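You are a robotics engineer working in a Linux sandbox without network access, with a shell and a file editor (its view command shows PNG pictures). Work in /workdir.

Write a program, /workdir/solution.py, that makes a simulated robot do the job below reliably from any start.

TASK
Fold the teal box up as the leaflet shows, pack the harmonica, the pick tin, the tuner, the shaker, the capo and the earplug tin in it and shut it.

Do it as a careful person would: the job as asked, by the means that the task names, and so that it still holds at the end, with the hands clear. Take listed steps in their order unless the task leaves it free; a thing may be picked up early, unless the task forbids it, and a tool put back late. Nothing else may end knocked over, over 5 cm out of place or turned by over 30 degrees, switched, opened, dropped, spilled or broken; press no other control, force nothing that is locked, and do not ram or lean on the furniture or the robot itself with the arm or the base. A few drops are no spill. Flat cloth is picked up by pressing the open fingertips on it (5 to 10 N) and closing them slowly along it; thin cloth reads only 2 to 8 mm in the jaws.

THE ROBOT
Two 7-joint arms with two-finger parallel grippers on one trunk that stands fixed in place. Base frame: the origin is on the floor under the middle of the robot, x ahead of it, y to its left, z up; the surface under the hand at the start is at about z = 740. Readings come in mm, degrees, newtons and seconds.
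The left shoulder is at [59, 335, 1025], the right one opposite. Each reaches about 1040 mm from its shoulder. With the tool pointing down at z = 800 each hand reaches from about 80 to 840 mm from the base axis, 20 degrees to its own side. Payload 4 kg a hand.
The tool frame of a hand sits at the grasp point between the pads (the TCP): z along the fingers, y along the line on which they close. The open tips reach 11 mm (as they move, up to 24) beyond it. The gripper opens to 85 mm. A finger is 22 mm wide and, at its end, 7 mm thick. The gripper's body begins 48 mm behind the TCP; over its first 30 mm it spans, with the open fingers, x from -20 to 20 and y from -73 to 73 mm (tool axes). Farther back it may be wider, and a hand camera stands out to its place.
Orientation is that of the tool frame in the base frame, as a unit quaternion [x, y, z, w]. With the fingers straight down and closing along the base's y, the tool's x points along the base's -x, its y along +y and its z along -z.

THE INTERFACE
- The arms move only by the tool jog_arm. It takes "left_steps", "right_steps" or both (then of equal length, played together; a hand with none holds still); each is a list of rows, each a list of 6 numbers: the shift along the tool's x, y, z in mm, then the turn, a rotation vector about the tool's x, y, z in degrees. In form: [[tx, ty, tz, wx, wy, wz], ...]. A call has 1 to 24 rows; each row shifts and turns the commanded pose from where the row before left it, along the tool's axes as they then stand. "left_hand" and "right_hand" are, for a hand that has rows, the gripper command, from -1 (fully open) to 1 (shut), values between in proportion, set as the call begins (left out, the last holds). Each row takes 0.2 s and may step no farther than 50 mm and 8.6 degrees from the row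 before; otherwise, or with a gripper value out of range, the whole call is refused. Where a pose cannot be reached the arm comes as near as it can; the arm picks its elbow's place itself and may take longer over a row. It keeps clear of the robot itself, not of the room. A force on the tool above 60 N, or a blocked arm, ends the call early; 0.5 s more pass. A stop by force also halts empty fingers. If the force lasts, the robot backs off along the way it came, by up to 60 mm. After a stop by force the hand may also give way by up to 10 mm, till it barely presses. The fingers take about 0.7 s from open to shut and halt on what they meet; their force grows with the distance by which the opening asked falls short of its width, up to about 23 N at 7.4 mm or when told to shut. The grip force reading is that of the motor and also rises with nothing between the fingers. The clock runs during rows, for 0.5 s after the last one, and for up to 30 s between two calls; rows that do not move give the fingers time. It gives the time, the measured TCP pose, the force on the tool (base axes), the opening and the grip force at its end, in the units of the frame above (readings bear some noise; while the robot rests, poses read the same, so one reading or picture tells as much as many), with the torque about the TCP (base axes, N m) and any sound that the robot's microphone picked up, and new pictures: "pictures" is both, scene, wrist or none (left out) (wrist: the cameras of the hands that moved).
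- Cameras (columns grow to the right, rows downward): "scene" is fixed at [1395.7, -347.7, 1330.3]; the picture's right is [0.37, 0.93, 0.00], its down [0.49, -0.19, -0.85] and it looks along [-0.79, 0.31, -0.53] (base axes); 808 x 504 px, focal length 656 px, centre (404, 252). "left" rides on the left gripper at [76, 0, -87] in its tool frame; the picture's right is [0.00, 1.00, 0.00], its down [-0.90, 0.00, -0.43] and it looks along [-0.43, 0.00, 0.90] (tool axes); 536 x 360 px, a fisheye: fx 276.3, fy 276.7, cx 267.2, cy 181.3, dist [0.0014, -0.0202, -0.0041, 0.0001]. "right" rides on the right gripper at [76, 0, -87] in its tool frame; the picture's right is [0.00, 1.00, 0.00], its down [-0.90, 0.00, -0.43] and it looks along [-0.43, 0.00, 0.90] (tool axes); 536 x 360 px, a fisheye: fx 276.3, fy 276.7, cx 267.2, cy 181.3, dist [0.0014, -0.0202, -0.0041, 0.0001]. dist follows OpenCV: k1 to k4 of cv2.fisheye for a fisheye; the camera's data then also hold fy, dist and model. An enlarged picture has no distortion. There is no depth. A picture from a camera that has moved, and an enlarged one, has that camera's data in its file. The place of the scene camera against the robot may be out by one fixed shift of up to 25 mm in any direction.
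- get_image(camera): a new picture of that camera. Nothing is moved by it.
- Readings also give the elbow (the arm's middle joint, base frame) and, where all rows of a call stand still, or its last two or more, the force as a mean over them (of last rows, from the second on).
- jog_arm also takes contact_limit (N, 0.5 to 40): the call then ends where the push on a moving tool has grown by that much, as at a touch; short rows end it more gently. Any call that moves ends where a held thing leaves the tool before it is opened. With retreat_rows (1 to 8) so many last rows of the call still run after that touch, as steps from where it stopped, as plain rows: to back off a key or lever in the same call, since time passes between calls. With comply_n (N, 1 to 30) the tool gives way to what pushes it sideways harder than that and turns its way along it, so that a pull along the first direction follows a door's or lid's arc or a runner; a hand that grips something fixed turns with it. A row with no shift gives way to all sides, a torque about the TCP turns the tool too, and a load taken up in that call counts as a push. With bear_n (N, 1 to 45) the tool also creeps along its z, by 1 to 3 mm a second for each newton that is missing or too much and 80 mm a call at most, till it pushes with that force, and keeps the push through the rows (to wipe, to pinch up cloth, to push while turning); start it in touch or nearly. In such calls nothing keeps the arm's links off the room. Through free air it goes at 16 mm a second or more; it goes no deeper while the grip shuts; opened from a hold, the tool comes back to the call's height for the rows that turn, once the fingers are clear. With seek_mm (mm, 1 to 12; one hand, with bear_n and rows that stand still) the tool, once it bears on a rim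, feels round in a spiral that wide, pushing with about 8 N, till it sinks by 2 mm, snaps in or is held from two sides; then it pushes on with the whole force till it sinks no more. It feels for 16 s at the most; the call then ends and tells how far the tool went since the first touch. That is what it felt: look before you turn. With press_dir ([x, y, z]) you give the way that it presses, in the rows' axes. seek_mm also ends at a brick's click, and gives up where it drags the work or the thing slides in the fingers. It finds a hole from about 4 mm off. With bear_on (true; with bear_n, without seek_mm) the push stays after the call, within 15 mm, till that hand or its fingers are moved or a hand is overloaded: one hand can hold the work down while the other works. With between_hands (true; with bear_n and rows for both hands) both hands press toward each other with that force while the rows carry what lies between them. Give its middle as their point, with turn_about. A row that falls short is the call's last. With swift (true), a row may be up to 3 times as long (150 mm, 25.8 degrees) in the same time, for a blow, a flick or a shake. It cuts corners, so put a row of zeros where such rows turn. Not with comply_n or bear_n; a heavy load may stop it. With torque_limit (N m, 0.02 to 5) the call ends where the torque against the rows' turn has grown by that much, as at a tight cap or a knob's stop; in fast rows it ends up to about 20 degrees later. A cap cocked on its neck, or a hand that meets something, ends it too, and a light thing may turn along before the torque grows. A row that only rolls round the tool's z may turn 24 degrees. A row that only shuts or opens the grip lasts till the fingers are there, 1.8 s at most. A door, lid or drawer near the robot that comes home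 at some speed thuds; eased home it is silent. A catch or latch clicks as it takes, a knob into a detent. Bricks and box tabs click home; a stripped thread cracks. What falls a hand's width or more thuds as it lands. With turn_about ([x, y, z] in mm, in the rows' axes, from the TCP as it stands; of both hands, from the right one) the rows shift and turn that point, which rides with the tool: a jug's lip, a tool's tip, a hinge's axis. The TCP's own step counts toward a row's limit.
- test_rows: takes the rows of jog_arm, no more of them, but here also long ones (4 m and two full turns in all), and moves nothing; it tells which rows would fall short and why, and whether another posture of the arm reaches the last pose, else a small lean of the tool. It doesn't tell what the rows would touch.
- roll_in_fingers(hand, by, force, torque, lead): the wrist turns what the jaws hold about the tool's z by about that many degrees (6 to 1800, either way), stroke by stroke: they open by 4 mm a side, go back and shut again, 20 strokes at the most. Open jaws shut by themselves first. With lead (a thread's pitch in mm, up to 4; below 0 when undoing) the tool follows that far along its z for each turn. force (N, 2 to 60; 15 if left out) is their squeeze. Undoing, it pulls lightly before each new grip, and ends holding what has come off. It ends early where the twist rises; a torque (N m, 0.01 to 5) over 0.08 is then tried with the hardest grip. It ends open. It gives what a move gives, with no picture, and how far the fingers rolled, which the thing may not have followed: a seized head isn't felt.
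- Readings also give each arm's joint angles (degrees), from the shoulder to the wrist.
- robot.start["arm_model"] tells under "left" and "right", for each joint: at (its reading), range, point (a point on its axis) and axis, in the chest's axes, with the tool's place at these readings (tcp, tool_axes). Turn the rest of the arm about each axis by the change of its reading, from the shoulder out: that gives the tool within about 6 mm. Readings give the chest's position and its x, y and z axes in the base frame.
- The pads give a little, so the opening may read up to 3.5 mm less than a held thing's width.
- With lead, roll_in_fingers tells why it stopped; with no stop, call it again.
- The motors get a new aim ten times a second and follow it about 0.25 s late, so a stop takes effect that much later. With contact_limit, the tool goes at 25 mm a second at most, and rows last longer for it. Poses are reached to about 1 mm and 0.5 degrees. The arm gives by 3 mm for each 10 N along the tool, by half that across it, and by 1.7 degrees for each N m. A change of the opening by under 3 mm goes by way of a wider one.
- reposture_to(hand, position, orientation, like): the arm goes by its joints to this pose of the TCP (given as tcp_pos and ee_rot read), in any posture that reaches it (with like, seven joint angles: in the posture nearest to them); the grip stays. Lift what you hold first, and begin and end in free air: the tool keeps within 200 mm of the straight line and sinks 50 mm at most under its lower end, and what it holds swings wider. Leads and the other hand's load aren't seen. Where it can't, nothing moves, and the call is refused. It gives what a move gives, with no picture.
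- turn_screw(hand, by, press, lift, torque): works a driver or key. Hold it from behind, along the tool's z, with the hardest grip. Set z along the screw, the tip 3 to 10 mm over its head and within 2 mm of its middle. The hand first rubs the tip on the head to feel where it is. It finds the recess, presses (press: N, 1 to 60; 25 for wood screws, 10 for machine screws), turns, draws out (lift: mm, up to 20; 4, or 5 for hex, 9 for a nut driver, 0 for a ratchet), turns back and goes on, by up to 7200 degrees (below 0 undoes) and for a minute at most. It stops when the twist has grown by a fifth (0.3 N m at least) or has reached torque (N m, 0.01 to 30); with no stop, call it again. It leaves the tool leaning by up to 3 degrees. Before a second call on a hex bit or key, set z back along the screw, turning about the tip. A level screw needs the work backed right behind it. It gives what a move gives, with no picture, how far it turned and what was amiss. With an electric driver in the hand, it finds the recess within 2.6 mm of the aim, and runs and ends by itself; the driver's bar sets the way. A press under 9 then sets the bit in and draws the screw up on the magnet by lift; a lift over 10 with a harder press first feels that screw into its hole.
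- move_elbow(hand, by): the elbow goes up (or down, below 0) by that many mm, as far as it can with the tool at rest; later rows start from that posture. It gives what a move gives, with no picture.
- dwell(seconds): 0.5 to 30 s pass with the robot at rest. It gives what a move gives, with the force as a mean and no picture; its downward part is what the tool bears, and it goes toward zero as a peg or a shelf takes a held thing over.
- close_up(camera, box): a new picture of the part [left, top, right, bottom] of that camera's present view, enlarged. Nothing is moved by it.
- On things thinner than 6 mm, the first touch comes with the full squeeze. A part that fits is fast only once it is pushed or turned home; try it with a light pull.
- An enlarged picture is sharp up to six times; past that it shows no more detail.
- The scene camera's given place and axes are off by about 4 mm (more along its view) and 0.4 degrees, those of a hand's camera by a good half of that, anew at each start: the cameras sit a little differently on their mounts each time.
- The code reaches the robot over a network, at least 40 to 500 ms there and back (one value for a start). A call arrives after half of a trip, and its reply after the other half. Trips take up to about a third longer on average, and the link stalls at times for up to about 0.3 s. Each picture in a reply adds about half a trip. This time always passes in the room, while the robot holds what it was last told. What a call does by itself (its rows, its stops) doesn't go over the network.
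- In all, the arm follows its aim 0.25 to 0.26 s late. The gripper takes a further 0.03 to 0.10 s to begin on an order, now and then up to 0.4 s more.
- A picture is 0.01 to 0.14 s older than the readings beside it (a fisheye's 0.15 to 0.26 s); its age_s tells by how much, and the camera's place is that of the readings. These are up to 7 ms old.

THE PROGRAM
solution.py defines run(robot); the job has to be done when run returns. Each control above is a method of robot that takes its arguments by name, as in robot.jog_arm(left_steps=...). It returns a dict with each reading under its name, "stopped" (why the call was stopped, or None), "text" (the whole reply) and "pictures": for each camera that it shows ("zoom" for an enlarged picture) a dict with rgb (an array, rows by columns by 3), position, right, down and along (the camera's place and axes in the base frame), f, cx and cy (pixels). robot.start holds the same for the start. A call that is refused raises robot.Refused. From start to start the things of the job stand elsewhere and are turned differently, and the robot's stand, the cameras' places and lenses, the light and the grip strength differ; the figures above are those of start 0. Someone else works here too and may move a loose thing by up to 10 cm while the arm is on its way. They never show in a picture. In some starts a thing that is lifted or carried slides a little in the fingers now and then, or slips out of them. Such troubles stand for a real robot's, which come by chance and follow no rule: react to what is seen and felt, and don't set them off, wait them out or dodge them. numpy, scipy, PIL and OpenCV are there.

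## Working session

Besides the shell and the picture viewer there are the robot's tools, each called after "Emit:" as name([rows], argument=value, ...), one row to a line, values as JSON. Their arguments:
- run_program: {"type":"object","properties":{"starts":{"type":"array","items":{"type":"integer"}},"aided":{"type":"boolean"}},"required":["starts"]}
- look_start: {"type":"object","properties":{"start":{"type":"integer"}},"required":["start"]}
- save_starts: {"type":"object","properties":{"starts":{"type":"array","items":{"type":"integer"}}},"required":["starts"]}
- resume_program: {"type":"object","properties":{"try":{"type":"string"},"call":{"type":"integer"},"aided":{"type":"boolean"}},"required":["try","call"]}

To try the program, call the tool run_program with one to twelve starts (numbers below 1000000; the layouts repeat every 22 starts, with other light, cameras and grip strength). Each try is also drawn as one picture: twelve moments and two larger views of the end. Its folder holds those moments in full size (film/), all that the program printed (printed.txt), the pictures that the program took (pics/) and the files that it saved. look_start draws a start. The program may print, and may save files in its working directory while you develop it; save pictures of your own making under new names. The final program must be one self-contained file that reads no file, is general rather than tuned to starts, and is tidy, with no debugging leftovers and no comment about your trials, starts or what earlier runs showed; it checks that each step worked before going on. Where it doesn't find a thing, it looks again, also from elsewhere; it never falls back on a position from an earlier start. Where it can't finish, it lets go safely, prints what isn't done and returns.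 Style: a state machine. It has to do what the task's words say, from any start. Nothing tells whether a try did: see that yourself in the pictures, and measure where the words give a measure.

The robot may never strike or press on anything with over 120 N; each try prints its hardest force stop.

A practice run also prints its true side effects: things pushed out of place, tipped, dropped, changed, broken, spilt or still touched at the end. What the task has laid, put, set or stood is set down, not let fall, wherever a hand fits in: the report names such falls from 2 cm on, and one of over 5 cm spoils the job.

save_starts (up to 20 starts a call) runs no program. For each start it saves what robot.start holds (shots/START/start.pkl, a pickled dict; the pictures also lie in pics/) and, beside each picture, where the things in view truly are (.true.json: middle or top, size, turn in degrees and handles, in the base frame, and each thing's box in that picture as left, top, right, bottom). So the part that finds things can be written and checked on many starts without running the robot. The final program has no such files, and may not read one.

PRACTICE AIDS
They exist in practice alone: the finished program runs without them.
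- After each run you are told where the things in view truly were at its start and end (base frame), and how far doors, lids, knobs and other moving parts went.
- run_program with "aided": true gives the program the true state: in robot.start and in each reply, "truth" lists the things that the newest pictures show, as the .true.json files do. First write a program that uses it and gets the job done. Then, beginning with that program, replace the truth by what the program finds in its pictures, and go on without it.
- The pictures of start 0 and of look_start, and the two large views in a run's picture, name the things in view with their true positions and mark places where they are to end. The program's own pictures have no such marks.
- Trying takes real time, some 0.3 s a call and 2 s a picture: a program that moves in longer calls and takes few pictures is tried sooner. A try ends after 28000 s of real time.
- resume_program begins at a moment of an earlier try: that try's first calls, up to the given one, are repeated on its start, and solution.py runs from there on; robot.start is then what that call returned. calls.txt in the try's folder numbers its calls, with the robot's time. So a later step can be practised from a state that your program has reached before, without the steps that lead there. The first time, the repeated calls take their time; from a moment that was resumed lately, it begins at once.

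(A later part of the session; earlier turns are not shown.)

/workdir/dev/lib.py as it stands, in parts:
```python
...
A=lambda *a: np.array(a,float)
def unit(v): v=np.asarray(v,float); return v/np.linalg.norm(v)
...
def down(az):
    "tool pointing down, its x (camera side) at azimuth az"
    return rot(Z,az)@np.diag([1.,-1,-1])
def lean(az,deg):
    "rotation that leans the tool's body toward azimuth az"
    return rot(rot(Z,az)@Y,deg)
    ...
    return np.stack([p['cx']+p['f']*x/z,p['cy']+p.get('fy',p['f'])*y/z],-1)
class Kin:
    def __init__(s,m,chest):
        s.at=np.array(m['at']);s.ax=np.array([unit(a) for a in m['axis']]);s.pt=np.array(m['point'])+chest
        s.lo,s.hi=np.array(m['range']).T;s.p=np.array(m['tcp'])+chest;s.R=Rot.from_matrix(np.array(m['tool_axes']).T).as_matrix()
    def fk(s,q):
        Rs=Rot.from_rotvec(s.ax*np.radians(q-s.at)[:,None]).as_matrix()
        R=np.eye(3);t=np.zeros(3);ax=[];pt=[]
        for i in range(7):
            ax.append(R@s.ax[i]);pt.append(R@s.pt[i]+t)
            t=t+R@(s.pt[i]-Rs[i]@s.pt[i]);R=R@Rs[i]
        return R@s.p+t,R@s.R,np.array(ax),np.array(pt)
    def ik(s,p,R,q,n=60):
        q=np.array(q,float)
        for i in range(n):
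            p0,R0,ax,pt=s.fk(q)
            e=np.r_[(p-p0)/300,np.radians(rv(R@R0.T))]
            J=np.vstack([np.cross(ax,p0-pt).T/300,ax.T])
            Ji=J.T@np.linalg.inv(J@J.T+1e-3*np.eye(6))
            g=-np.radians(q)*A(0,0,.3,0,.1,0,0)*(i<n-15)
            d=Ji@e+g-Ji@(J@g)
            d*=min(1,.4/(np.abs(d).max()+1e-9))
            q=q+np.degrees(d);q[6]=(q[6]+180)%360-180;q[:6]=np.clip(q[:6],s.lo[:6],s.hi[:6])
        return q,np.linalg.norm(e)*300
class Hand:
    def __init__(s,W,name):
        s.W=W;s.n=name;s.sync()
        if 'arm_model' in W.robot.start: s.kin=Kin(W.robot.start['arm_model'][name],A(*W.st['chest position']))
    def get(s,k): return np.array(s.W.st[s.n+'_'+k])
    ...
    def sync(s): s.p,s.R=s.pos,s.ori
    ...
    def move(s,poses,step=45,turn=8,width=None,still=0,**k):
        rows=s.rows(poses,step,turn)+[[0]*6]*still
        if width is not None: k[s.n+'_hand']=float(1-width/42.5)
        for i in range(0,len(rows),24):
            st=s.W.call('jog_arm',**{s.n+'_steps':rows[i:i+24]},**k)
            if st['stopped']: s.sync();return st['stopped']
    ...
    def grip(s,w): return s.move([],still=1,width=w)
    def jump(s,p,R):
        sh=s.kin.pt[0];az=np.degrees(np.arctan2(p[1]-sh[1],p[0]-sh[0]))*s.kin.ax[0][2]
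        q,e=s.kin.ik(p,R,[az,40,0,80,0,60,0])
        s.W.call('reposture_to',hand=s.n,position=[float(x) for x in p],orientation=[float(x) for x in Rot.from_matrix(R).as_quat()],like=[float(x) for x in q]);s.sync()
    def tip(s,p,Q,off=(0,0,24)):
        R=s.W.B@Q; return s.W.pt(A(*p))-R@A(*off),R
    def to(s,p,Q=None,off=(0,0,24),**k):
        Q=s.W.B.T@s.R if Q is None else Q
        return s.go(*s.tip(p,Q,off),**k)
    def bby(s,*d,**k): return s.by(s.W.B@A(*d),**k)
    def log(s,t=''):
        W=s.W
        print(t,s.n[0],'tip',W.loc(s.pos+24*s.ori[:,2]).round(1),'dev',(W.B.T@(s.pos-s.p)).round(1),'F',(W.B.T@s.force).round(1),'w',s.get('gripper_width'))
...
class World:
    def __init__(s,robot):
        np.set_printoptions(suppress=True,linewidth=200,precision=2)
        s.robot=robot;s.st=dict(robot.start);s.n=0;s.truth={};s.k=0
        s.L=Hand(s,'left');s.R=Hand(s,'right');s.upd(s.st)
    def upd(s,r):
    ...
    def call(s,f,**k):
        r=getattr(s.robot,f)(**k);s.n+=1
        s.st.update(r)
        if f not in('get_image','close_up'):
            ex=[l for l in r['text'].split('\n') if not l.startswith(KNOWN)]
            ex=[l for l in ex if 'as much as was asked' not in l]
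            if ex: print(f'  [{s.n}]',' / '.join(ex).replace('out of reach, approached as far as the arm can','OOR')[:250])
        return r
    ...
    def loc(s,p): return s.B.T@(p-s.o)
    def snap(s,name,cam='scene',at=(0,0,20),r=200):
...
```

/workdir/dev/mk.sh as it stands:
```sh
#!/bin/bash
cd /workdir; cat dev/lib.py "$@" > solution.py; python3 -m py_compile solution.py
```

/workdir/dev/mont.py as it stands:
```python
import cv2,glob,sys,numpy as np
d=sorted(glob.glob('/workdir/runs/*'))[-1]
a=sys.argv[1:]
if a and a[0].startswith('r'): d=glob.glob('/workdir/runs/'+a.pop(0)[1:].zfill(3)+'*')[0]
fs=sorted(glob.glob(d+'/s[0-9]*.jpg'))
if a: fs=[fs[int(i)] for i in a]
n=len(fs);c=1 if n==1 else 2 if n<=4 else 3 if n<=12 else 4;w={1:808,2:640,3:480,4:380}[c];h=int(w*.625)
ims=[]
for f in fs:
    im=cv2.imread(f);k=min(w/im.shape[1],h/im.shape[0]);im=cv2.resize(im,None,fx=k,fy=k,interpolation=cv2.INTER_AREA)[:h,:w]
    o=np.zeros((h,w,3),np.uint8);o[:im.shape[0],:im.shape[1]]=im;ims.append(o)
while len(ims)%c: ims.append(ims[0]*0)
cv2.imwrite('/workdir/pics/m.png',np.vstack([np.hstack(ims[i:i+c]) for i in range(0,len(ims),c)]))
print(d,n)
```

Emit:
run_program(starts=[0], aided=true)

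```text
start 0: the program ran to its end; ended at 89 s after 44 calls; force stops 0; side effects: fan box is still touched; picture: runs/008_start0/film.png
truly, at the start (base frame, mm): teal box middle [623.0, -70.0, 741.0], turned -5.0 degrees; harmonica middle [408.0, -158.0, 750.0], turned 44.0 degrees; teal box inside top [623.0, -68.0, 743.0], turned -5.0 degrees; pick tin middle [445.0, -14.0, 748.0], turned 128.0 degrees; tuner middle [352.0, -28.0, 751.0], turned -176.0 degrees; shaker middle [1011.0, 89.0, 750.0], turned 177.0 degrees; capo middle [837.0, -44.0, 749.0], turned -37.0 degrees; earplug tin middle [849.0, 80.0, 749.0], turned 67.0 degrees; teal box left lid wing middle [531.0, 127.0, 741.0], turned to 0.0 degrees (shut 90.0, open 0.0); leaflet middle [626.0, 379.0, 873.0], turned 1.0 degrees; teal box lid flap middle [647.0, 200.0, 741.0], turned to 0.0 degrees (shut 90.0, open 0.0); teal box lid middle [640.0, 115.0, 741.0], turned to -0.0 degrees (shut 90.0, open 0.0); teal box left back ear middle [512.0, 35.0, 741.0], turned to 0.0 degrees (shut 90.0, open 0.0); teal box back wall middle [632.0, 25.0, 741.0], turned to -0.0 degrees (shut 90.0, open 0.0); teal box left side middle [504.0, -59.0, 741.0], turned to 0.0 degrees (shut 90.0, open 0.0); teal box left front ear middle [495.0, -156.0, 741.0], turned to -0.0 degrees (shut 90.0, open 0.0)
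truly, at the end (base frame, mm): teal box middle [628.0, -77.0, 741.0], turned -4.0 degrees; harmonica middle [408.0, -158.0, 750.0], turned 44.0 degrees; teal box inside top [628.0, -75.0, 743.0], turned -4.0 degrees; pick tin middle [445.0, -14.0, 748.0], turned 128.0 degrees; tuner middle [352.0, -28.0, 751.0], turned -176.0 degrees; shaker middle [1011.0, 89.0, 750.0], turned 177.0 degrees; capo middle [837.0, -44.0, 749.0], turned -37.0 degrees; earplug tin middle [849.0, 80.0, 749.0], turned 67.0 degrees; teal box right side middle [748.0, -86.0, 742.0], turned to 0.1 degrees (shut 90.0, open 0.0); teal box left side middle [508.0, -68.0, 742.0], turned to 0.0 degrees (shut 90.0, open 0.0); teal box back wall middle [635.0, 18.0, 741.0], turned to 0.1 degrees (shut 90.0, open 0.0); teal box front wall middle [621.0, -172.0, 742.0], turned to 0.0 degrees (shut 90.0, open 0.0); teal box left front ear middle [501.0, -165.0, 742.0], turned to 0.0 degrees (shut 90.0, open 0.0); teal box right back ear middle [755.0, 9.0, 742.0], turned to 0.1 degrees (shut 90.0, open 0.0); teal box right front ear middle [741.0, -183.0, 742.0], turned to -0.0 degrees (shut 90.0, open 0.0); teal box wall top middle [619.0, -199.0, 742.0], turned to -0.0 degrees (shut 90.0, open 0.0)
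truly, parts that move: teal box left lid wing turns from 90 (shut) to 0 (open) degrees: 0 at the start, 0 to 0 on the way, 0 at the end; teal box lid flap turns from 90 (shut) to 0 (open) degrees: 0 at the start, 0 to 0 on the way, 0 at the end; teal box lid turns from 90 (shut) to 0 (open) degrees: -0 at the start, -0 to -0 on the way, -0 at the end; teal box left back ear turns from 90 (shut) to 0 (open) degrees: 0 at the start, 0 to 0.1 on the way, 0.1 at the end; teal box back wall turns from 90 (shut) to 0 (open) degrees: -0 at the start, -0 to 0.1 on the way, 0.1 at the end; teal box left side turns from 90 (shut) to 0 (open) degrees: 0 at the start, 0 to 6.1 on the way, 0 at the end; teal box left front ear turns from 90 (shut) to 0 (open) degrees: -0 at the start, -0 to -0 on the way, 0 at the end; teal box right side turns from 90 (shut) to 0 (open) degrees: 0 at the start, 0 to 0.1 on the way, 0.1 at the end
hold l tip [42.8 -3.7  4.8] dev [ 2.4 -4.1 -3.2] F [-4.4  8.1 25.3] w 0.0
table r tip [-162.1  -28.7    0.1] dev [0. 0. 0.] F [-0.5  0.8 -0.2] w 0.0
 l tip [43.1 -4.2  4.8] dev [ 2.7 -4.6 -3.2] F [-4.3  6.  25.1] w 0.0
edge r tip [-151.4  -27.9    0.8] dev [0. 0. 0.] F [-2.5  0.7 -1.3] w 0.0
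 l tip [43.2 -4.5  5.1] dev [ 2.7 -4.9 -2.9] F [-4.   7.1 24.8] w 0.0
pre r tip [-151.2  -28.1    0.9] dev [-2.7 -0.2  0.1] F [-4.4  0.4  0.2] w 0.0
5 r tip [-150.5  -28.9    3.4] dev [-2.2 -0.9 -1.3] F [-4.6 -0.6 -1.9] w 0.0
10 r tip [-150.   -29.2    6.6] dev [-2.2 -1.3 -1.9] F [-4.1  0.7 -1. ] w 0.0
#16 a10 [627.0, -75.0, 741.0] -5.0 0 {'ls': 6.1}
20 r tip [-146.6  -28.8   15.3] dev [-1.  -1.  -0.6] F [0.1 0.1 0. ] w 0.0
30 r tip [-143.1  -28.4   21.6] dev [-0.7 -0.6 -1.3] F [ 0.  -0.1  0. ] w 0.0
40 r tip [-137.8  -28.4   28.1] dev [ 0.2 -0.5 -1.1] F [1.  1.  0.5] w 0.0
50 r tip [-133.2  -27.9   33.3] dev [-0.7 -0.  -1.4] F [-0.4 -0.1 -0.2] w 0.0
#21 a50 [628.0, -77.0, 741.0] -4.0 0 {}
 l tip [40.4 -0.8  4.9] dev [ 5.3 -6.9 -3.1] F [ 0.1  2.5 24.4] w 0.0
#23 rel [628.0, -77.0, 741.0] -4.0 0 {}
table r tip [-108.6  -23.1   -0.8] dev [0. 0. 0.] F [ 0.1 -0.2  0.6] w 85.0
 l tip [40.4 -1.   4.9] dev [ 5.2 -7.2 -3.1] F [ 0.3  2.7 24. ] w 0.0
edge r tip [-95.6 -23.1   1.4] dev [0. 0. 0.] F [-0.1 -1.4  1.8] w 85.0
 l tip [40.4 -1.   4.9] dev [ 5.2 -7.2 -3.1] F [ 0.8  2.9 23.8] w 0.0
pre r tip [-95.2 -22.7   1. ] dev [-2.4  0.3 -0.3] F [-2.   0.4  4.1] w 85.0
5 r tip [-93.5 -23.5   3.2] dev [-1.1 -0.5 -2.1] F [-0.1 -0.2  0.2] w 85.0
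10 r tip [-92.6 -22.6   7.4] dev [-0.7  0.5 -1.7] F [ 0.4 -0.2  0.2] w 85.0
#36 a10 [628.0, -77.0, 741.0] -4.0 0 {}
20 r tip [-89.7 -22.5  15.8] dev [ 0.2  0.5 -0.7] F [0.1 0.4 0. ] w 85.0
30 r tip [-87.5 -23.9  21.9] dev [-0.8 -0.8 -1.6] F [ 0.1  0.2 -0.2] w 85.0
40 r tip [-82.5 -23.2  28.5] dev [-0.3 -0.2 -1.3] F [-0.1  0.7 -0.2] w 85.0
50 r tip [-77.  -24.3  35.1] dev [-0.3 -1.3 -0.2] F [-0.1  0.1 -0.1] w 85.0
#41 a50 [628.0, -77.0, 741.0] -4.0 0 {}
 l tip [40.4 -1.1  4.9] dev [ 5.2 -7.3 -3.1] F [ 1.4  2.9 24. ] w 0.0
#43 rel [628.0, -77.0, 741.0] -4.0 0 {}
```

```bash
cd /workdir && cat > dev/e2.py <<'E'
def run(robot):
    W=World(robot);L,R=W.L,W.R
    QL=lean(70,15)@down(60)
    L.grip(0);R.grip(0)
    L.jump(*L.tip((40,-20,100),QL))
    L.to((40,-20,8),QL,fix=True)
    L.move([],still=8,bear_n=30,bear_on=True,press_dir=list(-L.R[2]));L.log('hold')
    Q=down(180);off=(-11,0,24)
    R.to((-149,-20,60),Q,off)
    R.to((-149,-20,5),Q,off,fix=True)
    R.bby(0,0,-10,step=1,contact_limit=2);R.log('table')
    R.bby(0,0,-.7)
    p0=W.loc(R.p+24*R.R[:,2]);p0[0]=-143.7-11
    r=47.2;ov=7
    for a in (0,10,20,30,40,50,60):
        t=np.radians(a)
        R.to(p0+A(r-(r-ov)*np.cos(t),0,(r-ov)*np.sin(t)),step=3,still=2);R.log(a)
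        if a in(20,60): W.snap(f'a{a}',at=(-100,0,20),r=130)
    L.log()
    R.bby(-20,0,0,step=5);W.snap('rel',at=(-100,0,20),r=130)
    if W.truth['left side']['now']<5: return
    R.to((-162,-20,30),Q);R.to((-162,-20,3),Q);
    for u,w in ((-125,6),(-109,15),(-95,25),(-80,25),(-70,20)):
        R.to((u,-20,w),Q,step=8,still=4);R.log('push');W.snap(f'u{u}',at=(-100,0,20),r=130)
        if u>-120:
            R.to((-160,-20,10),Q,step=15);W.snap('rel',at=(-100,0,20),r=130)
    W.call('dwell',seconds=20);W.snap('wait',at=(-100,0,20),r=130)
E
dev/mk.sh dev/e2.py
```

```text
(no output)
```

Emit:
run_program(starts=[0], aided=true)

```text
start 0: the program ran to its end; ended at 45 s after 22 calls; force stops 0; side effects: fan box is still touched; picture: runs/009_start0/film.png
truly, at the start (base frame, mm): teal box middle [623.0, -70.0, 741.0], turned -5.0 degrees; harmonica middle [408.0, -158.0, 750.0], turned 44.0 degrees; teal box inside top [623.0, -68.0, 743.0], turned -5.0 degrees; pick tin middle [445.0, -14.0, 748.0], turned 128.0 degrees; tuner middle [352.0, -28.0, 751.0], turned -176.0 degrees; shaker middle [1011.0, 89.0, 750.0], turned 177.0 degrees; capo middle [837.0, -44.0, 749.0], turned -37.0 degrees; earplug tin middle [849.0, 80.0, 749.0], turned 67.0 degrees; teal box left lid wing middle [531.0, 127.0, 741.0], turned to 0.0 degrees (shut 90.0, open 0.0); leaflet middle [626.0, 379.0, 873.0], turned 1.0 degrees; teal box lid flap middle [647.0, 200.0, 741.0], turned to 0.0 degrees (shut 90.0, open 0.0); teal box lid middle [640.0, 115.0, 741.0], turned to -0.0 degrees (shut 90.0, open 0.0); teal box left back ear middle [512.0, 35.0, 741.0], turned to 0.0 degrees (shut 90.0, open 0.0); teal box back wall middle [632.0, 25.0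, 741.0], turned to -0.0 degrees (shut 90.0, open 0.0); teal box left side middle [504.0, -59.0, 741.0], turned to 0.0 degrees (shut 90.0, open 0.0); teal box left front ear middle [495.0, -156.0, 741.0], turned to -0.0 degrees (shut 90.0, open 0.0)
truly, at the end (base frame, mm): teal box middle [628.0, -73.0, 741.0], turned -5.0 degrees; harmonica middle [408.0, -158.0, 750.0], turned 44.0 degrees; teal box inside top [628.0, -71.0, 743.0], turned -5.0 degrees; pick tin middle [445.0, -14.0, 748.0], turned 128.0 degrees; tuner middle [352.0, -28.0, 751.0], turned -176.0 degrees; shaker middle [1011.0, 89.0, 750.0], turned 177.0 degrees; capo middle [837.0, -44.0, 749.0], turned -37.0 degrees; earplug tin middle [849.0, 80.0, 749.0], turned 67.0 degrees; teal box left side middle [508.0, -62.0, 742.0], turned to 0.0 degrees (shut 90.0, open 0.0); teal box right side middle [747.0, -83.0, 741.0], turned to 0.1 degrees (shut 90.0, open 0.0); teal box front wall middle [619.0, -168.0, 741.0], turned to 0.0 degrees (shut 90.0, open 0.0); teal box left front ear middle [500.0, -159.0, 742.0], turned to -0.0 degrees (shut 90.0, open 0.0); teal box right front ear middle [739.0, -180.0, 742.0], turned to 0.0 degrees (shut 90.0, open 0.0); teal box wall top middle [617.0, -194.0, 742.0], turned to -0.0 degrees (shut 90.0, open 0.0); teal box back wall middle [636.0, 22.0, 741.0], turned to 0.1 degrees (shut 90.0, open 0.0); teal box left back ear middle [516.0, 32.0, 742.0], turned to 0.1 degrees (shut 90.0, open 0.0)
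truly, parts that move: teal box left lid wing turns from 90 (shut) to 0 (open) degrees: 0 at the start, 0 to 0 on the way, 0 at the end; teal box lid flap turns from 90 (shut) to 0 (open) degrees: 0 at the start, 0 to 0 on the way, 0 at the end; teal box lid turns from 90 (shut) to 0 (open) degrees: -0 at the start, -0 to -0 on the way, -0 at the end; teal box left back ear turns from 90 (shut) to 0 (open) degrees: 0 at the start, 0 to 0.1 on the way, 0.1 at the end; teal box back wall turns from 90 (shut) to 0 (open) degrees: -0 at the start, -0 to 0.1 on the way, 0.1 at the end; teal box left side turns from 90 (shut) to 0 (open) degrees: 0 at the start, 0 to 5.7 on the way, 0 at the end; teal box left front ear turns from 90 (shut) to 0 (open) degrees: -0 at the start, -0 to -0 on the way, -0 at the end; teal box right side turns from 90 (shut) to 0 (open) degrees: 0 at the start, 0 to 0.1 on the way, 0.1 at the end
hold l tip [ 43.1 -21.8   4.8] dev [ 2.4 -1.6 -4.2] F [-8.9  6.  29.8] w 0.0
table r tip [-160.6  -22.7    0.1] dev [0. 0. 0.] F [-0.1 -0.   1.1] w 0.0
0 r tip [-150.7  -21.9    0. ] dev [-2.9  0.9  0.6] F [-5.9 -0.2  2.1] w 0.0
10 r tip [-149.9  -22.8    4.7] dev [-2.7  0.  -1.7] F [-3.1  0.9 -2. ] w 0.0
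20 r tip [-146.1  -22.7   13.5] dev [-0.9  0.1  0.4] F [-0.2  0.2 -0.3] w 0.0
#15 a20 [627.0, -73.0, 741.0] -5.0 0 {}
30 r tip [-143.2  -22.7   19.1] dev [-1.   0.1 -0.4] F [ 1.3 -0.1 -0.3] w 0.0
40 r tip [-139.   -22.5   25.2] dev [-0.8  0.3 -0. ] F [-0.   0.2  0.4] w 0.0
50 r tip [-133.8  -21.1   29.7] dev [-0.5  1.6 -0.5] F [-0.2 -1.2  0.2] w 0.0
60 r tip [-127.6  -22.3   33. ] dev [-0.   0.5 -1.2] F [ 0.5 -0.1 -0.8] w 0.0
#20 a60 [628.0, -73.0, 741.0] -5.0 0 {}
 l tip [ 40.3 -20.4   4.7] dev [ 4.6 -2.6 -4.3] F [-5.3  4.7 30. ] w 0.0
#22 rel [628.0, -73.0, 741.0] -5.0 0 {}
```

```bash
cd /workdir && python3 - <<'E'
s=open('/workdir/dev/lib.py').read()
s=s.replace("    def log(s","""    def hold(s,p,Q,F=30,k=.33):
        s.to((p[0],p[1],9),Q,fix=True)
        d=unit(-Z+k*unit((A(59,335 if s.n=='left' else -335,0)-s.p)*A(1,1,0)))
        s.move([],still=6,bear_n=F,bear_on=True,press_dir=list(s.R.T@d));s.sync();s.log('hold')
    def log(s""")
open('/workdir/dev/lib.py','w').write(s)
E
cat > dev/e2.py <<'E'
def run(robot):
    W=World(robot);L,R=W.L,W.R
    QL=lean(70,15)@down(60)
    L.grip(0);R.grip(0)
    L.jump(*L.tip((40,-20,100),QL))
    L.hold((40,-20),QL)
    Q=down(180);off=(-11,0,24)
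    R.to((-149,-20,60),Q,off)
    R.to((-149,-20,5),Q,off,fix=True)
    R.bby(0,0,-10,step=1,contact_limit=2);R.log('table')
    R.bby(0,0,-.7)
    pd=list(R.R.T@W.B@X)
    R.move([],still=5,bear_n=8,press_dir=pd);R.log('bear');L.log()
    R.move([],still=3);R.log('after')
    r=47.2;a0=0
    for a in (10,20,35,50,60):
        t=np.radians(np.linspace(a0,a,6));a0=a
        P=[(R.p+W.B@A(r*(np.cos(t[0])-np.cos(x)),0,r*(np.sin(x)-np.sin(t[0]))),None) for x in t[1:]]
        R.move(P,bear_n=8,press_dir=pd);R.log(a)
        W.snap(f'a{a}',at=(-100,0,20),r=130)
        if W.truth['left side']['now']<2 or W.truth['left side']['now']>60: break
    L.log();R.sync()
    R.to((-165,-20,W.loc(R.pos)[2]-24),Q,step=8);W.snap('rel',at=(-100,0,20),r=130)
    if W.truth['left side']['now']<5: return
    R.to((-162,-20,3),Q,fix=True);
    for u,w in ((-109,12),(-95,25),(-80,25),(-70,20)):
        R.to((u,-20,w),Q,step=8,still=4);R.log('push');W.snap(f'u{u}',at=(-100,0,20),r=130)
        R.to((-160,-20,10),Q,step=15);W.snap('rel',at=(-100,0,20),r=130)
    W.call('dwell',seconds=20);W.snap('wait',at=(-100,0,20),r=130)
E
dev/mk.sh dev/e2.py
```

```text
(no output)
```

Emit:
run_program(starts=[0], aided=true)

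```text
start 0: the program ran to its end; ended at 39 s after 21 calls; force stops 0; side effects: fan box is still touched; picture: runs/010_start0/film.png
truly, at the start (base frame, mm): teal box middle [623.0, -70.0, 741.0], turned -5.0 degrees; harmonica middle [408.0, -158.0, 750.0], turned 44.0 degrees; teal box inside top [623.0, -68.0, 743.0], turned -5.0 degrees; pick tin middle [445.0, -14.0, 748.0], turned 128.0 degrees; tuner middle [352.0, -28.0, 751.0], turned -176.0 degrees; shaker middle [1011.0, 89.0, 750.0], turned 177.0 degrees; capo middle [837.0, -44.0, 749.0], turned -37.0 degrees; earplug tin middle [849.0, 80.0, 749.0], turned 67.0 degrees; teal box left lid wing middle [531.0, 127.0, 741.0], turned to 0.0 degrees (shut 90.0, open 0.0); leaflet middle [626.0, 379.0, 873.0], turned 1.0 degrees; teal box lid flap middle [647.0, 200.0, 741.0], turned to 0.0 degrees (shut 90.0, open 0.0); teal box lid middle [640.0, 115.0, 741.0], turned to -0.0 degrees (shut 90.0, open 0.0); teal box left back ear middle [512.0, 35.0, 741.0], turned to 0.0 degrees (shut 90.0, open 0.0); teal box back wall middle [632.0, 25.0, 741.0], turned to -0.0 degrees (shut 90.0, open 0.0); teal box left side middle [504.0, -59.0, 741.0], turned to 0.0 degrees (shut 90.0, open 0.0); teal box left front ear middle [495.0, -156.0, 741.0], turned to -0.0 degrees (shut 90.0, open 0.0)
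truly, at the end (base frame, mm): teal box middle [623.0, -70.0, 741.0], turned -5.0 degrees; harmonica middle [408.0, -158.0, 750.0], turned 44.0 degrees; teal box inside top [624.0, -68.0, 743.0], turned -5.0 degrees; pick tin middle [445.0, -14.0, 748.0], turned 128.0 degrees; tuner middle [352.0, -28.0, 751.0], turned -176.0 degrees; shaker middle [1011.0, 89.0, 750.0], turned 177.0 degrees; capo middle [837.0, -44.0, 749.0], turned -37.0 degrees; earplug tin middle [849.0, 80.0, 749.0], turned 67.0 degrees; teal box left side middle [504.0, -60.0, 741.0], turned to 0.0 degrees (shut 90.0, open 0.0); teal box right side middle [743.0, -81.0, 741.0], turned to 0.1 degrees (shut 90.0, open 0.0); teal box front wall middle [615.0, -165.0, 741.0], turned to 0.0 degrees (shut 90.0, open 0.0); teal box left front ear middle [495.0, -157.0, 742.0], turned to -0.0 degrees (shut 90.0, open 0.0); teal box back wall middle [632.0, 25.0, 741.0], turned to 0.1 degrees (shut 90.0, open 0.0); teal box right front ear middle [735.0, -178.0, 742.0], turned to 0.0 degrees (shut 90.0, open 0.0); teal box wall top middle [613.0, -192.0, 742.0], turned to -0.0 degrees (shut 90.0, open 0.0); teal box left back ear middle [512.0, 35.0, 742.0], turned to 0.0 degrees (shut 90.0, open 0.0)
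truly, parts that move: teal box left lid wing turns from 90 (shut) to 0 (open) degrees: 0 at the start, 0 to 0 on the way, 0 at the end; teal box lid flap turns from 90 (shut) to 0 (open) degrees: 0 at the start, 0 to 0 on the way, 0 at the end; teal box lid turns from 90 (shut) to 0 (open) degrees: -0 at the start, -0 to -0 on the way, -0 at the end; teal box left back ear turns from 90 (shut) to 0 (open) degrees: 0 at the start, 0 to 0 on the way, 0 at the end; teal box back wall turns from 90 (shut) to 0 (open) degrees: -0 at the start, -0 to 0.1 on the way, 0.1 at the end; teal box left side turns from 90 (shut) to 0 (open) degrees: 0 at the start, 0 to 13.4 on the way, 0 at the end; teal box left front ear turns from 90 (shut) to 0 (open) degrees: -0 at the start, -0 to -0 on the way, -0 at the end; teal box right side turns from 90 (shut) to 0 (open) degrees: 0 at the start, 0 to 0.1 on the way, 0.1 at the end
hold l tip [ 39.  -19.    4.8] dev [0. 0. 0.] F [-1.8  0.3 27.1] w 0.0
table r tip [-159.8  -23.9   -0.1] dev [0. 0. 0.] F [-0.1 -0.   1.1] w 0.0
bear r tip [-154.1  -23.8   -0.1] dev [5.8 0.1 0.7] F [-7.1 -0.   6.7] w 0.0
 l tip [ 39.  -18.9   4.8] dev [-0.1  0.1  0. ] F [-1.3  0.8 32. ] w 0.0
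after r tip [-154.1  -23.8   -0.1] dev [5.8 0.1 0.7] F [-5.8 -0.9  6.7] w 0.0
10 r tip [-153.9  -23.5    3.9] dev [ 5.5  0.5 -3.5] F [-8.7  0.9 -1.8] w 0.0
#15 a10 [623.0, -70.0, 741.0] -5.0 0 {'ls': 5.4}
20 r tip [-152.5  -24.    11.6] dev [ 4.7  0.1 -3.7] F [-7.1  0.3 -2.8] w 0.0
#17 a20 [623.0, -70.0, 741.0] -5.0 0 {'ls': 13.4}
35 r tip [-137.   -24.3   25.5] dev [14.2 -0.3 -0.8] F [-0.4  0.5  0.4] w 0.0
#19 a35 [623.0, -70.0, 741.0] -5.0 0 {}
 l tip [ 39.3 -19.    4.8] dev [0.2 0.  0. ] F [-1.1  1.3 30.8] w 0.0
#21 rel [623.0, -70.0, 741.0] -5.0 0 {}
```

```bash
cd /workdir && python3 - <<'E'
s=open('/workdir/dev/e2.py').read()
s=s.replace("bear_n=8,press_dir=pd);R.log(a)","bear_n=14,press_dir=list(R.R.T@W.B@A(np.cos(t[3]),0,-np.sin(t[3]))),still=3);R.log(a);L.log()")
s=s.replace("still=5,bear_n=8","still=5,bear_n=14").replace("(10,20,35,50,60)","(10,20,30,45,60,75)").replace(">60: break",">75: break")
s=s.replace("R.bby(0,0,-.7)","R.bby(0,0,.3)").replace("    R.move([],still=3);R.log('after')\n","")
open('/workdir/dev/e2.py','w').write(s)
E
dev/mk.sh dev/e2.py
```

```text
(no output)
```

Emit:
run_program(starts=[0], aided=true)

```text
start 0: the program ran to its end; ended at 96 s after 46 calls; force stops 0; side effects: fan box is still touched; picture: runs/011_start0/film.png
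truly, at the start (base frame, mm): teal box middle [623.0, -70.0, 741.0], turned -5.0 degrees; harmonica middle [408.0, -158.0, 750.0], turned 44.0 degrees; teal box inside top [623.0, -68.0, 743.0], turned -5.0 degrees; pick tin middle [445.0, -14.0, 748.0], turned 128.0 degrees; tuner middle [352.0, -28.0, 751.0], turned -176.0 degrees; shaker middle [1011.0, 89.0, 750.0], turned 177.0 degrees; capo middle [837.0, -44.0, 749.0], turned -37.0 degrees; earplug tin middle [849.0, 80.0, 749.0], turned 67.0 degrees; teal box left lid wing middle [531.0, 127.0, 741.0], turned to 0.0 degrees (shut 90.0, open 0.0); leaflet middle [626.0, 379.0, 873.0], turned 1.0 degrees; teal box lid flap middle [647.0, 200.0, 741.0], turned to 0.0 degrees (shut 90.0, open 0.0); teal box lid middle [640.0, 115.0, 741.0], turned to -0.0 degrees (shut 90.0, open 0.0); teal box left back ear middle [512.0, 35.0, 741.0], turned to 0.0 degrees (shut 90.0, open 0.0); teal box back wall middle [632.0, 25.0, 741.0], turned to -0.0 degrees (shut 90.0, open 0.0); teal box left side middle [504.0, -59.0, 741.0], turned to 0.0 degrees (shut 90.0, open 0.0); teal box left front ear middle [495.0, -156.0, 741.0], turned to -0.0 degrees (shut 90.0, open 0.0)
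truly, at the end (base frame, mm): teal box middle [630.0, -69.0, 741.0], turned -5.0 degrees; harmonica middle [408.0, -158.0, 750.0], turned 44.0 degrees; teal box inside top [630.0, -68.0, 743.0], turned -5.0 degrees; pick tin middle [424.0, 41.0, 748.0], turned 127.0 degrees; tuner middle [352.0, -28.0, 751.0], turned -176.0 degrees; shaker middle [1011.0, 89.0, 750.0], turned 177.0 degrees; capo middle [837.0, -44.0, 749.0], turned -37.0 degrees; earplug tin middle [849.0, 80.0, 749.0], turned 67.0 degrees; teal box left side middle [530.0, -61.0, 765.0], turned to 80.6 degrees (shut 90.0, open 0.0); teal box right side middle [750.0, -80.0, 742.0], turned to 0.2 degrees (shut 90.0, open 0.0); teal box front wall middle [622.0, -164.0, 742.0], turned to 0.5 degrees (shut 90.0, open 0.0); teal box left front ear middle [518.0, -157.0, 764.0], turned to -7.0 degrees (shut 90.0, open 0.0); teal box back wall middle [639.0, 25.0, 742.0], turned to 0.3 degrees (shut 90.0, open 0.0); teal box wall top middle [620.0, -191.0, 742.0], turned to -0.0 degrees (shut 90.0, open 0.0); teal box right front ear middle [741.0, -177.0, 742.0], turned to 0.6 degrees (shut 90.0, open 0.0); teal box left back ear middle [535.0, 34.0, 764.0], turned to -7.0 degrees (shut 90.0, open 0.0)
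truly, parts that move: teal box left lid wing turns from 90 (shut) to 0 (open) degrees: 0 at the start, 0 to 0 on the way, 0 at the end; teal box lid flap turns from 90 (shut) to 0 (open) degrees: 0 at the start, 0 to 0 on the way, 0 at the end; teal box lid turns from 90 (shut) to 0 (open) degrees: -0 at the start, -0 to -0 on the way, -0 at the end; teal box left back ear turns from 90 (shut) to 0 (open) degrees: 0 at the start, -21.8 to 0.1 on the way, -7 at the end; teal box back wall turns from 90 (shut) to 0 (open) degrees: -0 at the start, -0 to 0.3 on the way, 0.3 at the end; teal box left side turns from 90 (shut) to 0 (open) degrees: 0 at the start, 0 to 144.4 on the way, 80.6 at the end; teal box left front ear turns from 90 (shut) to 0 (open) degrees: -0 at the start, -21.8 to -0 on the way, -7 at the end; teal box right side turns from 90 (shut) to 0 (open) degrees: 0 at the start, 0 to 0.2 on the way, 0.2 at the end
  4.8] dev [0. 0. 0.] F [ 1.7  0.4 26.7] w 0.0
table r tip [-161.1  -22.5    0.2] dev [0. 0. 0.] F [-0.5 -0.1  0.2] w 0.0
bear r tip [-153.8  -23.     0. ] dev [ 7.7 -0.5 -0.5] F [-13.9  -2.6   4.7] w 0.0
 l tip [ 39.2 -19.2   4.8] dev [0.3 0.1 0. ] F [ 0.6 -0.3 30.8] w 0.0
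10 r tip [-152.2  -23.3    5.6] dev [ 8.6 -0.8 -3.1] F [-14.8  -1.8   0. ] w 0.0
 l tip [ 40.1 -19.1   5. ] dev [1.2 0.2 0.2] F [ 2.2 -0.8 30.6] w 0.0
#14 a10 [625.0, -70.0, 741.0] -5.0 0 {'ls': 6.3}
20 r tip [-151.7  -23.3   13. ] dev [ 9.1 -0.7 -3.6] F [-14.8  -1.7  -0.3] w 0.0
 l tip [ 39.3 -19.2   4.9] dev [2.3 0.3 0.1] F [ 5.1 -1.  28.5] w 0.0
#16 a20 [626.0, -70.0, 741.0] -5.0 0 {'ls': 15.5}
30 r tip [-148.5  -23.1   21.8] dev [ 9.7 -0.3 -2.3] F [-13.7  -1.3   2.6] w 0.0
 l tip [ 39.2 -19.1   5.1] dev [3.2 0.5 0.3] F [ 6.1 -1.5 28.8] w 0.0
#18 a30 [627.0, -70.0, 741.0] -5.0 0 {'ls': 27.4}
45 r tip [-139.7  -23.2   35.1] dev [11.8 -0.4  1.2] F [-11.7  -1.7   7.3] w 0.0
 l tip [ 38.3 -19.2   5.1] dev [3.3 0.5 0.3] F [ 5.4 -0.7 28.8] w 0.0
#20 a45 [627.0, -70.0, 741.0] -5.0 0 {'ls': 47.5}
60 r tip [-125.5  -23.1   44.1] dev [16.  -0.4  2.7] F [-8.5 -3.5 11.8] w 0.0
 l tip [ 38.3 -19.2   5.1] dev [3.3 0.5 0.3] F [ 5.7 -1.4 27.8] w 0.0
#22 a60 [627.0, -70.0, 741.0] -5.0 0 {'ls': 68.3}
75 r tip [-108.2  -23.1   47.9] dev [21.7 -0.4  1.8] F [-2.7 -2.6 11.7] w 0.0
 l tip [ 38.3 -19.2   5.1] dev [3.3 0.5 0.3] F [ 5.6  0.5 29. ] w 0.0
#24 a75 [627.0, -70.0, 741.0] -5.0 0 {'ls': 89.9}
 l tip [ 38.3 -19.2   5.1] dev [3.3 0.5 0.3] F [ 5.6  0.5 29. ] w 0.0
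#26 rel [627.0, -70.0, 741.0] -5.0 0 {'ls': 45.2}
push r tip [-111.   -20.4    9.9] dev [-2.  -0.5 -2.1] F [-2.6  0.5 -0.2] w 0.0
#30 u-109 [627.0, -70.0, 741.0] -5.0 0 {'ls': 87.8}
#32 rel [627.0, -70.0, 741.0] -5.0 0 {'ls': 47.5}
push r tip [-99.1 -19.7  22.7] dev [-3.9  0.4 -2.3] F [-5.2  0.   0.5] w 0.0
#34 u-95 [627.0, -70.0, 741.0] -5.0 0 {'ls': 114.9}
#36 rel [627.0, -70.0, 741.0] -5.0 0 {'ls': 60.3}
push r tip [-84.2 -18.8  24.4] dev [-4.   1.3 -0.6] F [-8.9 -0.6  2.9] w 0.0
#38 u-80 [627.0, -70.0, 741.0] -5.0 0 {'ls': 137.8, 'lfe': -6.6, 'lbe': -6.6}
#40 rel [627.0, -70.0, 741.0] -5.0 0 {'ls': 73.3}
push r tip [-80.6 -18.7  20. ] dev [-10.2   1.4   0. ] F [-14.5  -0.9   6.1] w 0.0
#42 u-70 [631.0, -70.0, 741.0] -5.0 0 {'ls': 144.4, 'lfe': -21.8, 'lbe': -21.8, 'rfe': 0.7}
#44 rel [631.0, -70.0, 741.0] -5.0 0 {'ls': 80.6, 'lfe': -7.1, 'rfe': 0.7, 'lbe': -7.1}
#46 wait [630.0, -69.0, 741.0] -5.0 0 {'ls': 80.6, 'lfe': -7.0, 'lbe': -7.0}
```

```bash
cd /workdir; python3 dev/mont.py; head -12 $(ls -d runs/*|tail -1)/printed.txt
```

```text
/workdir/runs/011_start0 16
hold l tip [ 38.8 -19.2   4.8] dev [0. 0. 0.] F [ 1.7  0.4 26.7] w 0.0
table r tip [-161.1  -22.5    0.2] dev [0. 0. 0.] F [-0.5 -0.1  0.2] w 0.0
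bear r tip [-153.8  -23.     0. ] dev [ 7.7 -0.5 -0.5] F [-13.9  -2.6   4.7] w 0.0
 l tip [ 39.2 -19.2   4.8] dev [0.3 0.1 0. ] F [ 0.6 -0.3 30.8] w 0.0
10 r tip [-152.2  -23.3    5.6] dev [ 8.6 -0.8 -3.1] F [-14.8  -1.8   0. ] w 0.0
 l tip [ 40.1 -19.1   5. ] dev [1.2 0.2 0.2] F [ 2.2 -0.8 30.6] w 0.0
#14 a10 [625.0, -70.0, 741.0] -5.0 0 {'ls': 6.3}
20 r tip [-151.7  -23.3   13. ] dev [ 9.1 -0.7 -3.6] F [-14.8  -1.7  -0.3] w 0.0
 l tip [ 39.3 -19.2   4.9] dev [2.3 0.3 0.1] F [ 5.1 -1.  28.5] w 0.0
#16 a20 [626.0, -70.0, 741.0] -5.0 0 {'ls': 15.5}
30 r tip [-148.5  -23.1   21.8] dev [ 9.7 -0.3 -2.3] F [-13.7  -1.3   2.6] w 0.0
 l tip [ 39.2 -19.1   5.1] dev [3.2 0.5 0.3] F [ 6.1 -1.5 28.8] w 0.0
```

```bash
cd /workdir
python3 - <<'E'
import pickle
d=pickle.load(open('/workdir/shots/0/start.pkl','rb'))
s=open('/workdir/dev/lib.py').read()
s=s.replace("        if 'arm_model' in W.robot.start: s.kin=Kin(W.robot.start['arm_model'][name],A(*W.st['chest position']))","        s.kin=Kin(MODEL[name],A(0,0,1025))")
s=s.replace("class Kin:","MODEL="+repr(d['arm_model'])+"\nclass Kin:")
s=s.replace("        s.L=Hand(s,'left')","""        if 'left_tcp_pos' not in s.st: s.call('dwell',seconds=.5)
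        if not s.st.get('truth'): s.call('get_image',camera='scene')
        s.L=Hand(s,'left')""")
open('/workdir/dev/lib.py','w').write(s)
E
cat > dev/e3.py <<'E'
def run(robot):
    W=World(robot);L,R=W.L,W.R
    Q=down(180)
    sn=lambda n:W.snap(n,at=(-100,0,20),r=130)
    push=lambda:R.to((-86,-20,25),Q,step=12,still=3)
    back=lambda:R.to((-140,-20,25),Q,step=15)
    push();R.log();sn('p');back();sn('rel')
    for i in range(3): push();back()
    sn('cyc3')
    push();W.call('dwell',seconds=2);R.log();W.call('dwell',seconds=28);W.call('dwell',seconds=2);R.log();sn('p');back();sn('30s')
    L.log()
    R.bby(0,0,60);R.grip(85)
    Q=down(90);off=(0,0,11)
    R.to((-170,-100,80),Q,off)
    R.move([R.tip(p,Q,off) for p in ((-170,-100,27),(-120,-100,27),(-105,-80,27),(-103,-45,27))],step=8);R.log();sn('ear')
    R.grip(0);R.log();sn('pinch')
    R.grip(60);R.bby(0,0,50);sn('rel')
E
dev/mk.sh dev/e3.py
```

```text
(no output)
```

Emit:
resume_program(try="011_start0", call=36, aided=true)

```text
start 0: the program ran to its end; ended at 135 s after 29 calls; force stops 0; side effects: fan box is still touched; picture: runs/012_start0/film.png
truly, at the start (base frame, mm): teal box middle [623.0, -70.0, 741.0], turned -5.0 degrees; harmonica middle [408.0, -158.0, 750.0], turned 44.0 degrees; teal box inside top [623.0, -68.0, 743.0], turned -5.0 degrees; pick tin middle [445.0, -14.0, 748.0], turned 128.0 degrees; tuner middle [352.0, -28.0, 751.0], turned -176.0 degrees; shaker middle [1011.0, 89.0, 750.0], turned 177.0 degrees; capo middle [837.0, -44.0, 749.0], turned -37.0 degrees; earplug tin middle [849.0, 80.0, 749.0], turned 67.0 degrees; teal box left lid wing middle [531.0, 127.0, 741.0], turned to 0.0 degrees (shut 90.0, open 0.0); leaflet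 middle [626.0, 379.0, 873.0], turned 1.0 degrees; teal box lid flap middle [647.0, 200.0, 741.0], turned to 0.0 degrees (shut 90.0, open 0.0); teal box lid middle [640.0, 115.0, 741.0], turned to -0.0 degrees (shut 90.0, open 0.0); teal box left back ear middle [512.0, 35.0, 741.0], turned to 0.0 degrees (shut 90.0, open 0.0); teal box back wall middle [632.0, 25.0, 741.0], turned to -0.0 degrees (shut 90.0, open 0.0); teal box left side middle [504.0, -59.0, 741.0], turned to 0.0 degrees (shut 90.0, open 0.0); teal box left front ear middle [495.0, -156.0, 741.0], turned to -0.0 degrees (shut 90.0, open 0.0)
truly, at the end (base frame, mm): teal box middle [627.0, -68.0, 741.0], turned -5.0 degrees; harmonica middle [408.0, -158.0, 750.0], turned 44.0 degrees; teal box inside top [627.0, -67.0, 743.0], turned -5.0 degrees; pick tin middle [424.0, 41.0, 748.0], turned 127.0 degrees; tuner middle [352.0, -28.0, 751.0], turned -176.0 degrees; shaker middle [1011.0, 89.0, 750.0], turned 177.0 degrees; capo middle [837.0, -44.0, 749.0], turned -37.0 degrees; earplug tin middle [849.0, 80.0, 749.0], turned 67.0 degrees; teal box left front ear middle [517.0, -156.0, 765.0], turned to -0.9 degrees (shut 90.0, open 0.0); teal box left side middle [527.0, -59.0, 765.0], turned to 79.4 degrees (shut 90.0, open 0.0); teal box right side middle [747.0, -80.0, 742.0], turned to 0.3 degrees (shut 90.0, open 0.0); teal box front wall middle [618.0, -163.0, 741.0], turned to 0.0 degrees (shut 90.0, open 0.0); teal box back wall middle [636.0, 27.0, 742.0], turned to 0.3 degrees (shut 90.0, open 0.0); teal box wall top middle [615.0, -190.0, 742.0], turned to 0.5 degrees (shut 90.0, open 0.0); teal box right front ear middle [737.0, -177.0, 742.0], turned to 0.2 degrees (shut 90.0,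 open 0.0); teal box right back ear middle [755.0, 15.0, 742.0], turned to 1.4 degrees (shut 90.0, open 0.0)
truly, parts that move: teal box left lid wing turns from 90 (shut) to 0 (open) degrees: 0 at the start, 0 to 0 on the way, 0 at the end; teal box lid flap turns from 90 (shut) to 0 (open) degrees: 0 at the start, 0 to 0 on the way, 0 at the end; teal box lid turns from 90 (shut) to 0 (open) degrees: -0 at the start, -0 to -0 on the way, -0 at the end; teal box left back ear turns from 90 (shut) to 0 (open) degrees: 0 at the start, 0 to 0.1 on the way, -0 at the end; teal box back wall turns from 90 (shut) to 0 (open) degrees: -0 at the start, -0 to 0.3 on the way, 0.3 at the end; teal box left side turns from 90 (shut) to 0 (open) degrees: 0 at the start, 0 to 135.6 on the way, 79.4 at the end; teal box left front ear turns from 90 (shut) to 0 (open) degrees: -0 at the start, -2.4 to -0 on the way, -0.9 at the end; teal box right side turns from 90 (shut) to 0 (open) degrees: 0 at the start, 0 to 0.3 on the way, 0.3 at the end
 r tip [-88.3 -18.4  25.5] dev [-2.1  1.5  0.5] F [-3.5 -0.9  0.4] w 0.1
#3 p [627.0, -70.0, 741.0] -5.0 0 {'ls': 131.5}
#5 rel [627.0, -70.0, 741.0] -5.0 0 {'ls': 69.9}
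#12 cyc3 [627.0, -70.0, 741.0] -5.0 0 {'ls': 75.3}
 r tip [-87.7 -18.4  25.7] dev [-1.6  1.6  0.7] F [-3.5 -0.7 -0.1] w 0.1
 r tip [-87.7 -18.5  25.8] dev [-1.6  1.5  0.8] F [-2.9  0.   0.7] w 0.1
#17 p [626.0, -70.0, 741.0] -5.0 0 {'ls': 132.0}
#19 30s [626.0, -70.0, 741.0] -5.0 0 {'ls': 77.9}
 l tip [ 38.8 -18.9   5. ] dev [-0.4 -0.   0. ] F [ 3.4  0.4 28.7] w 0.0
 r tip [-104.4  -45.1   16.5] dev [-1.4 -0.2  2.5] F [-2.5 -1.5  2.7] w 85.6
#24 ear [627.0, -68.0, 741.0] -5.0 0 {'ls': 135.6, 'lfe': -2.4, 'rbe': 1.4}
 r tip [-104.8  -46.4   15.8] dev [-0.9  0.5  1.8] F [-0.8  1.2  0.7] w 0.0
#26 pinch [627.0, -68.0, 741.0] -5.0 0 {'ls': 103.7, 'lfe': -0.9, 'rbe': 1.4}
#29 rel [627.0, -68.0, 741.0] -5.0 0 {'lfe': -0.9, 'ls': 79.4, 'rbe': 1.4}
```

```bash
cd /workdir; python3 dev/mont.py 3 5 6 7
```

```text
/workdir/runs/012_start0 4
```

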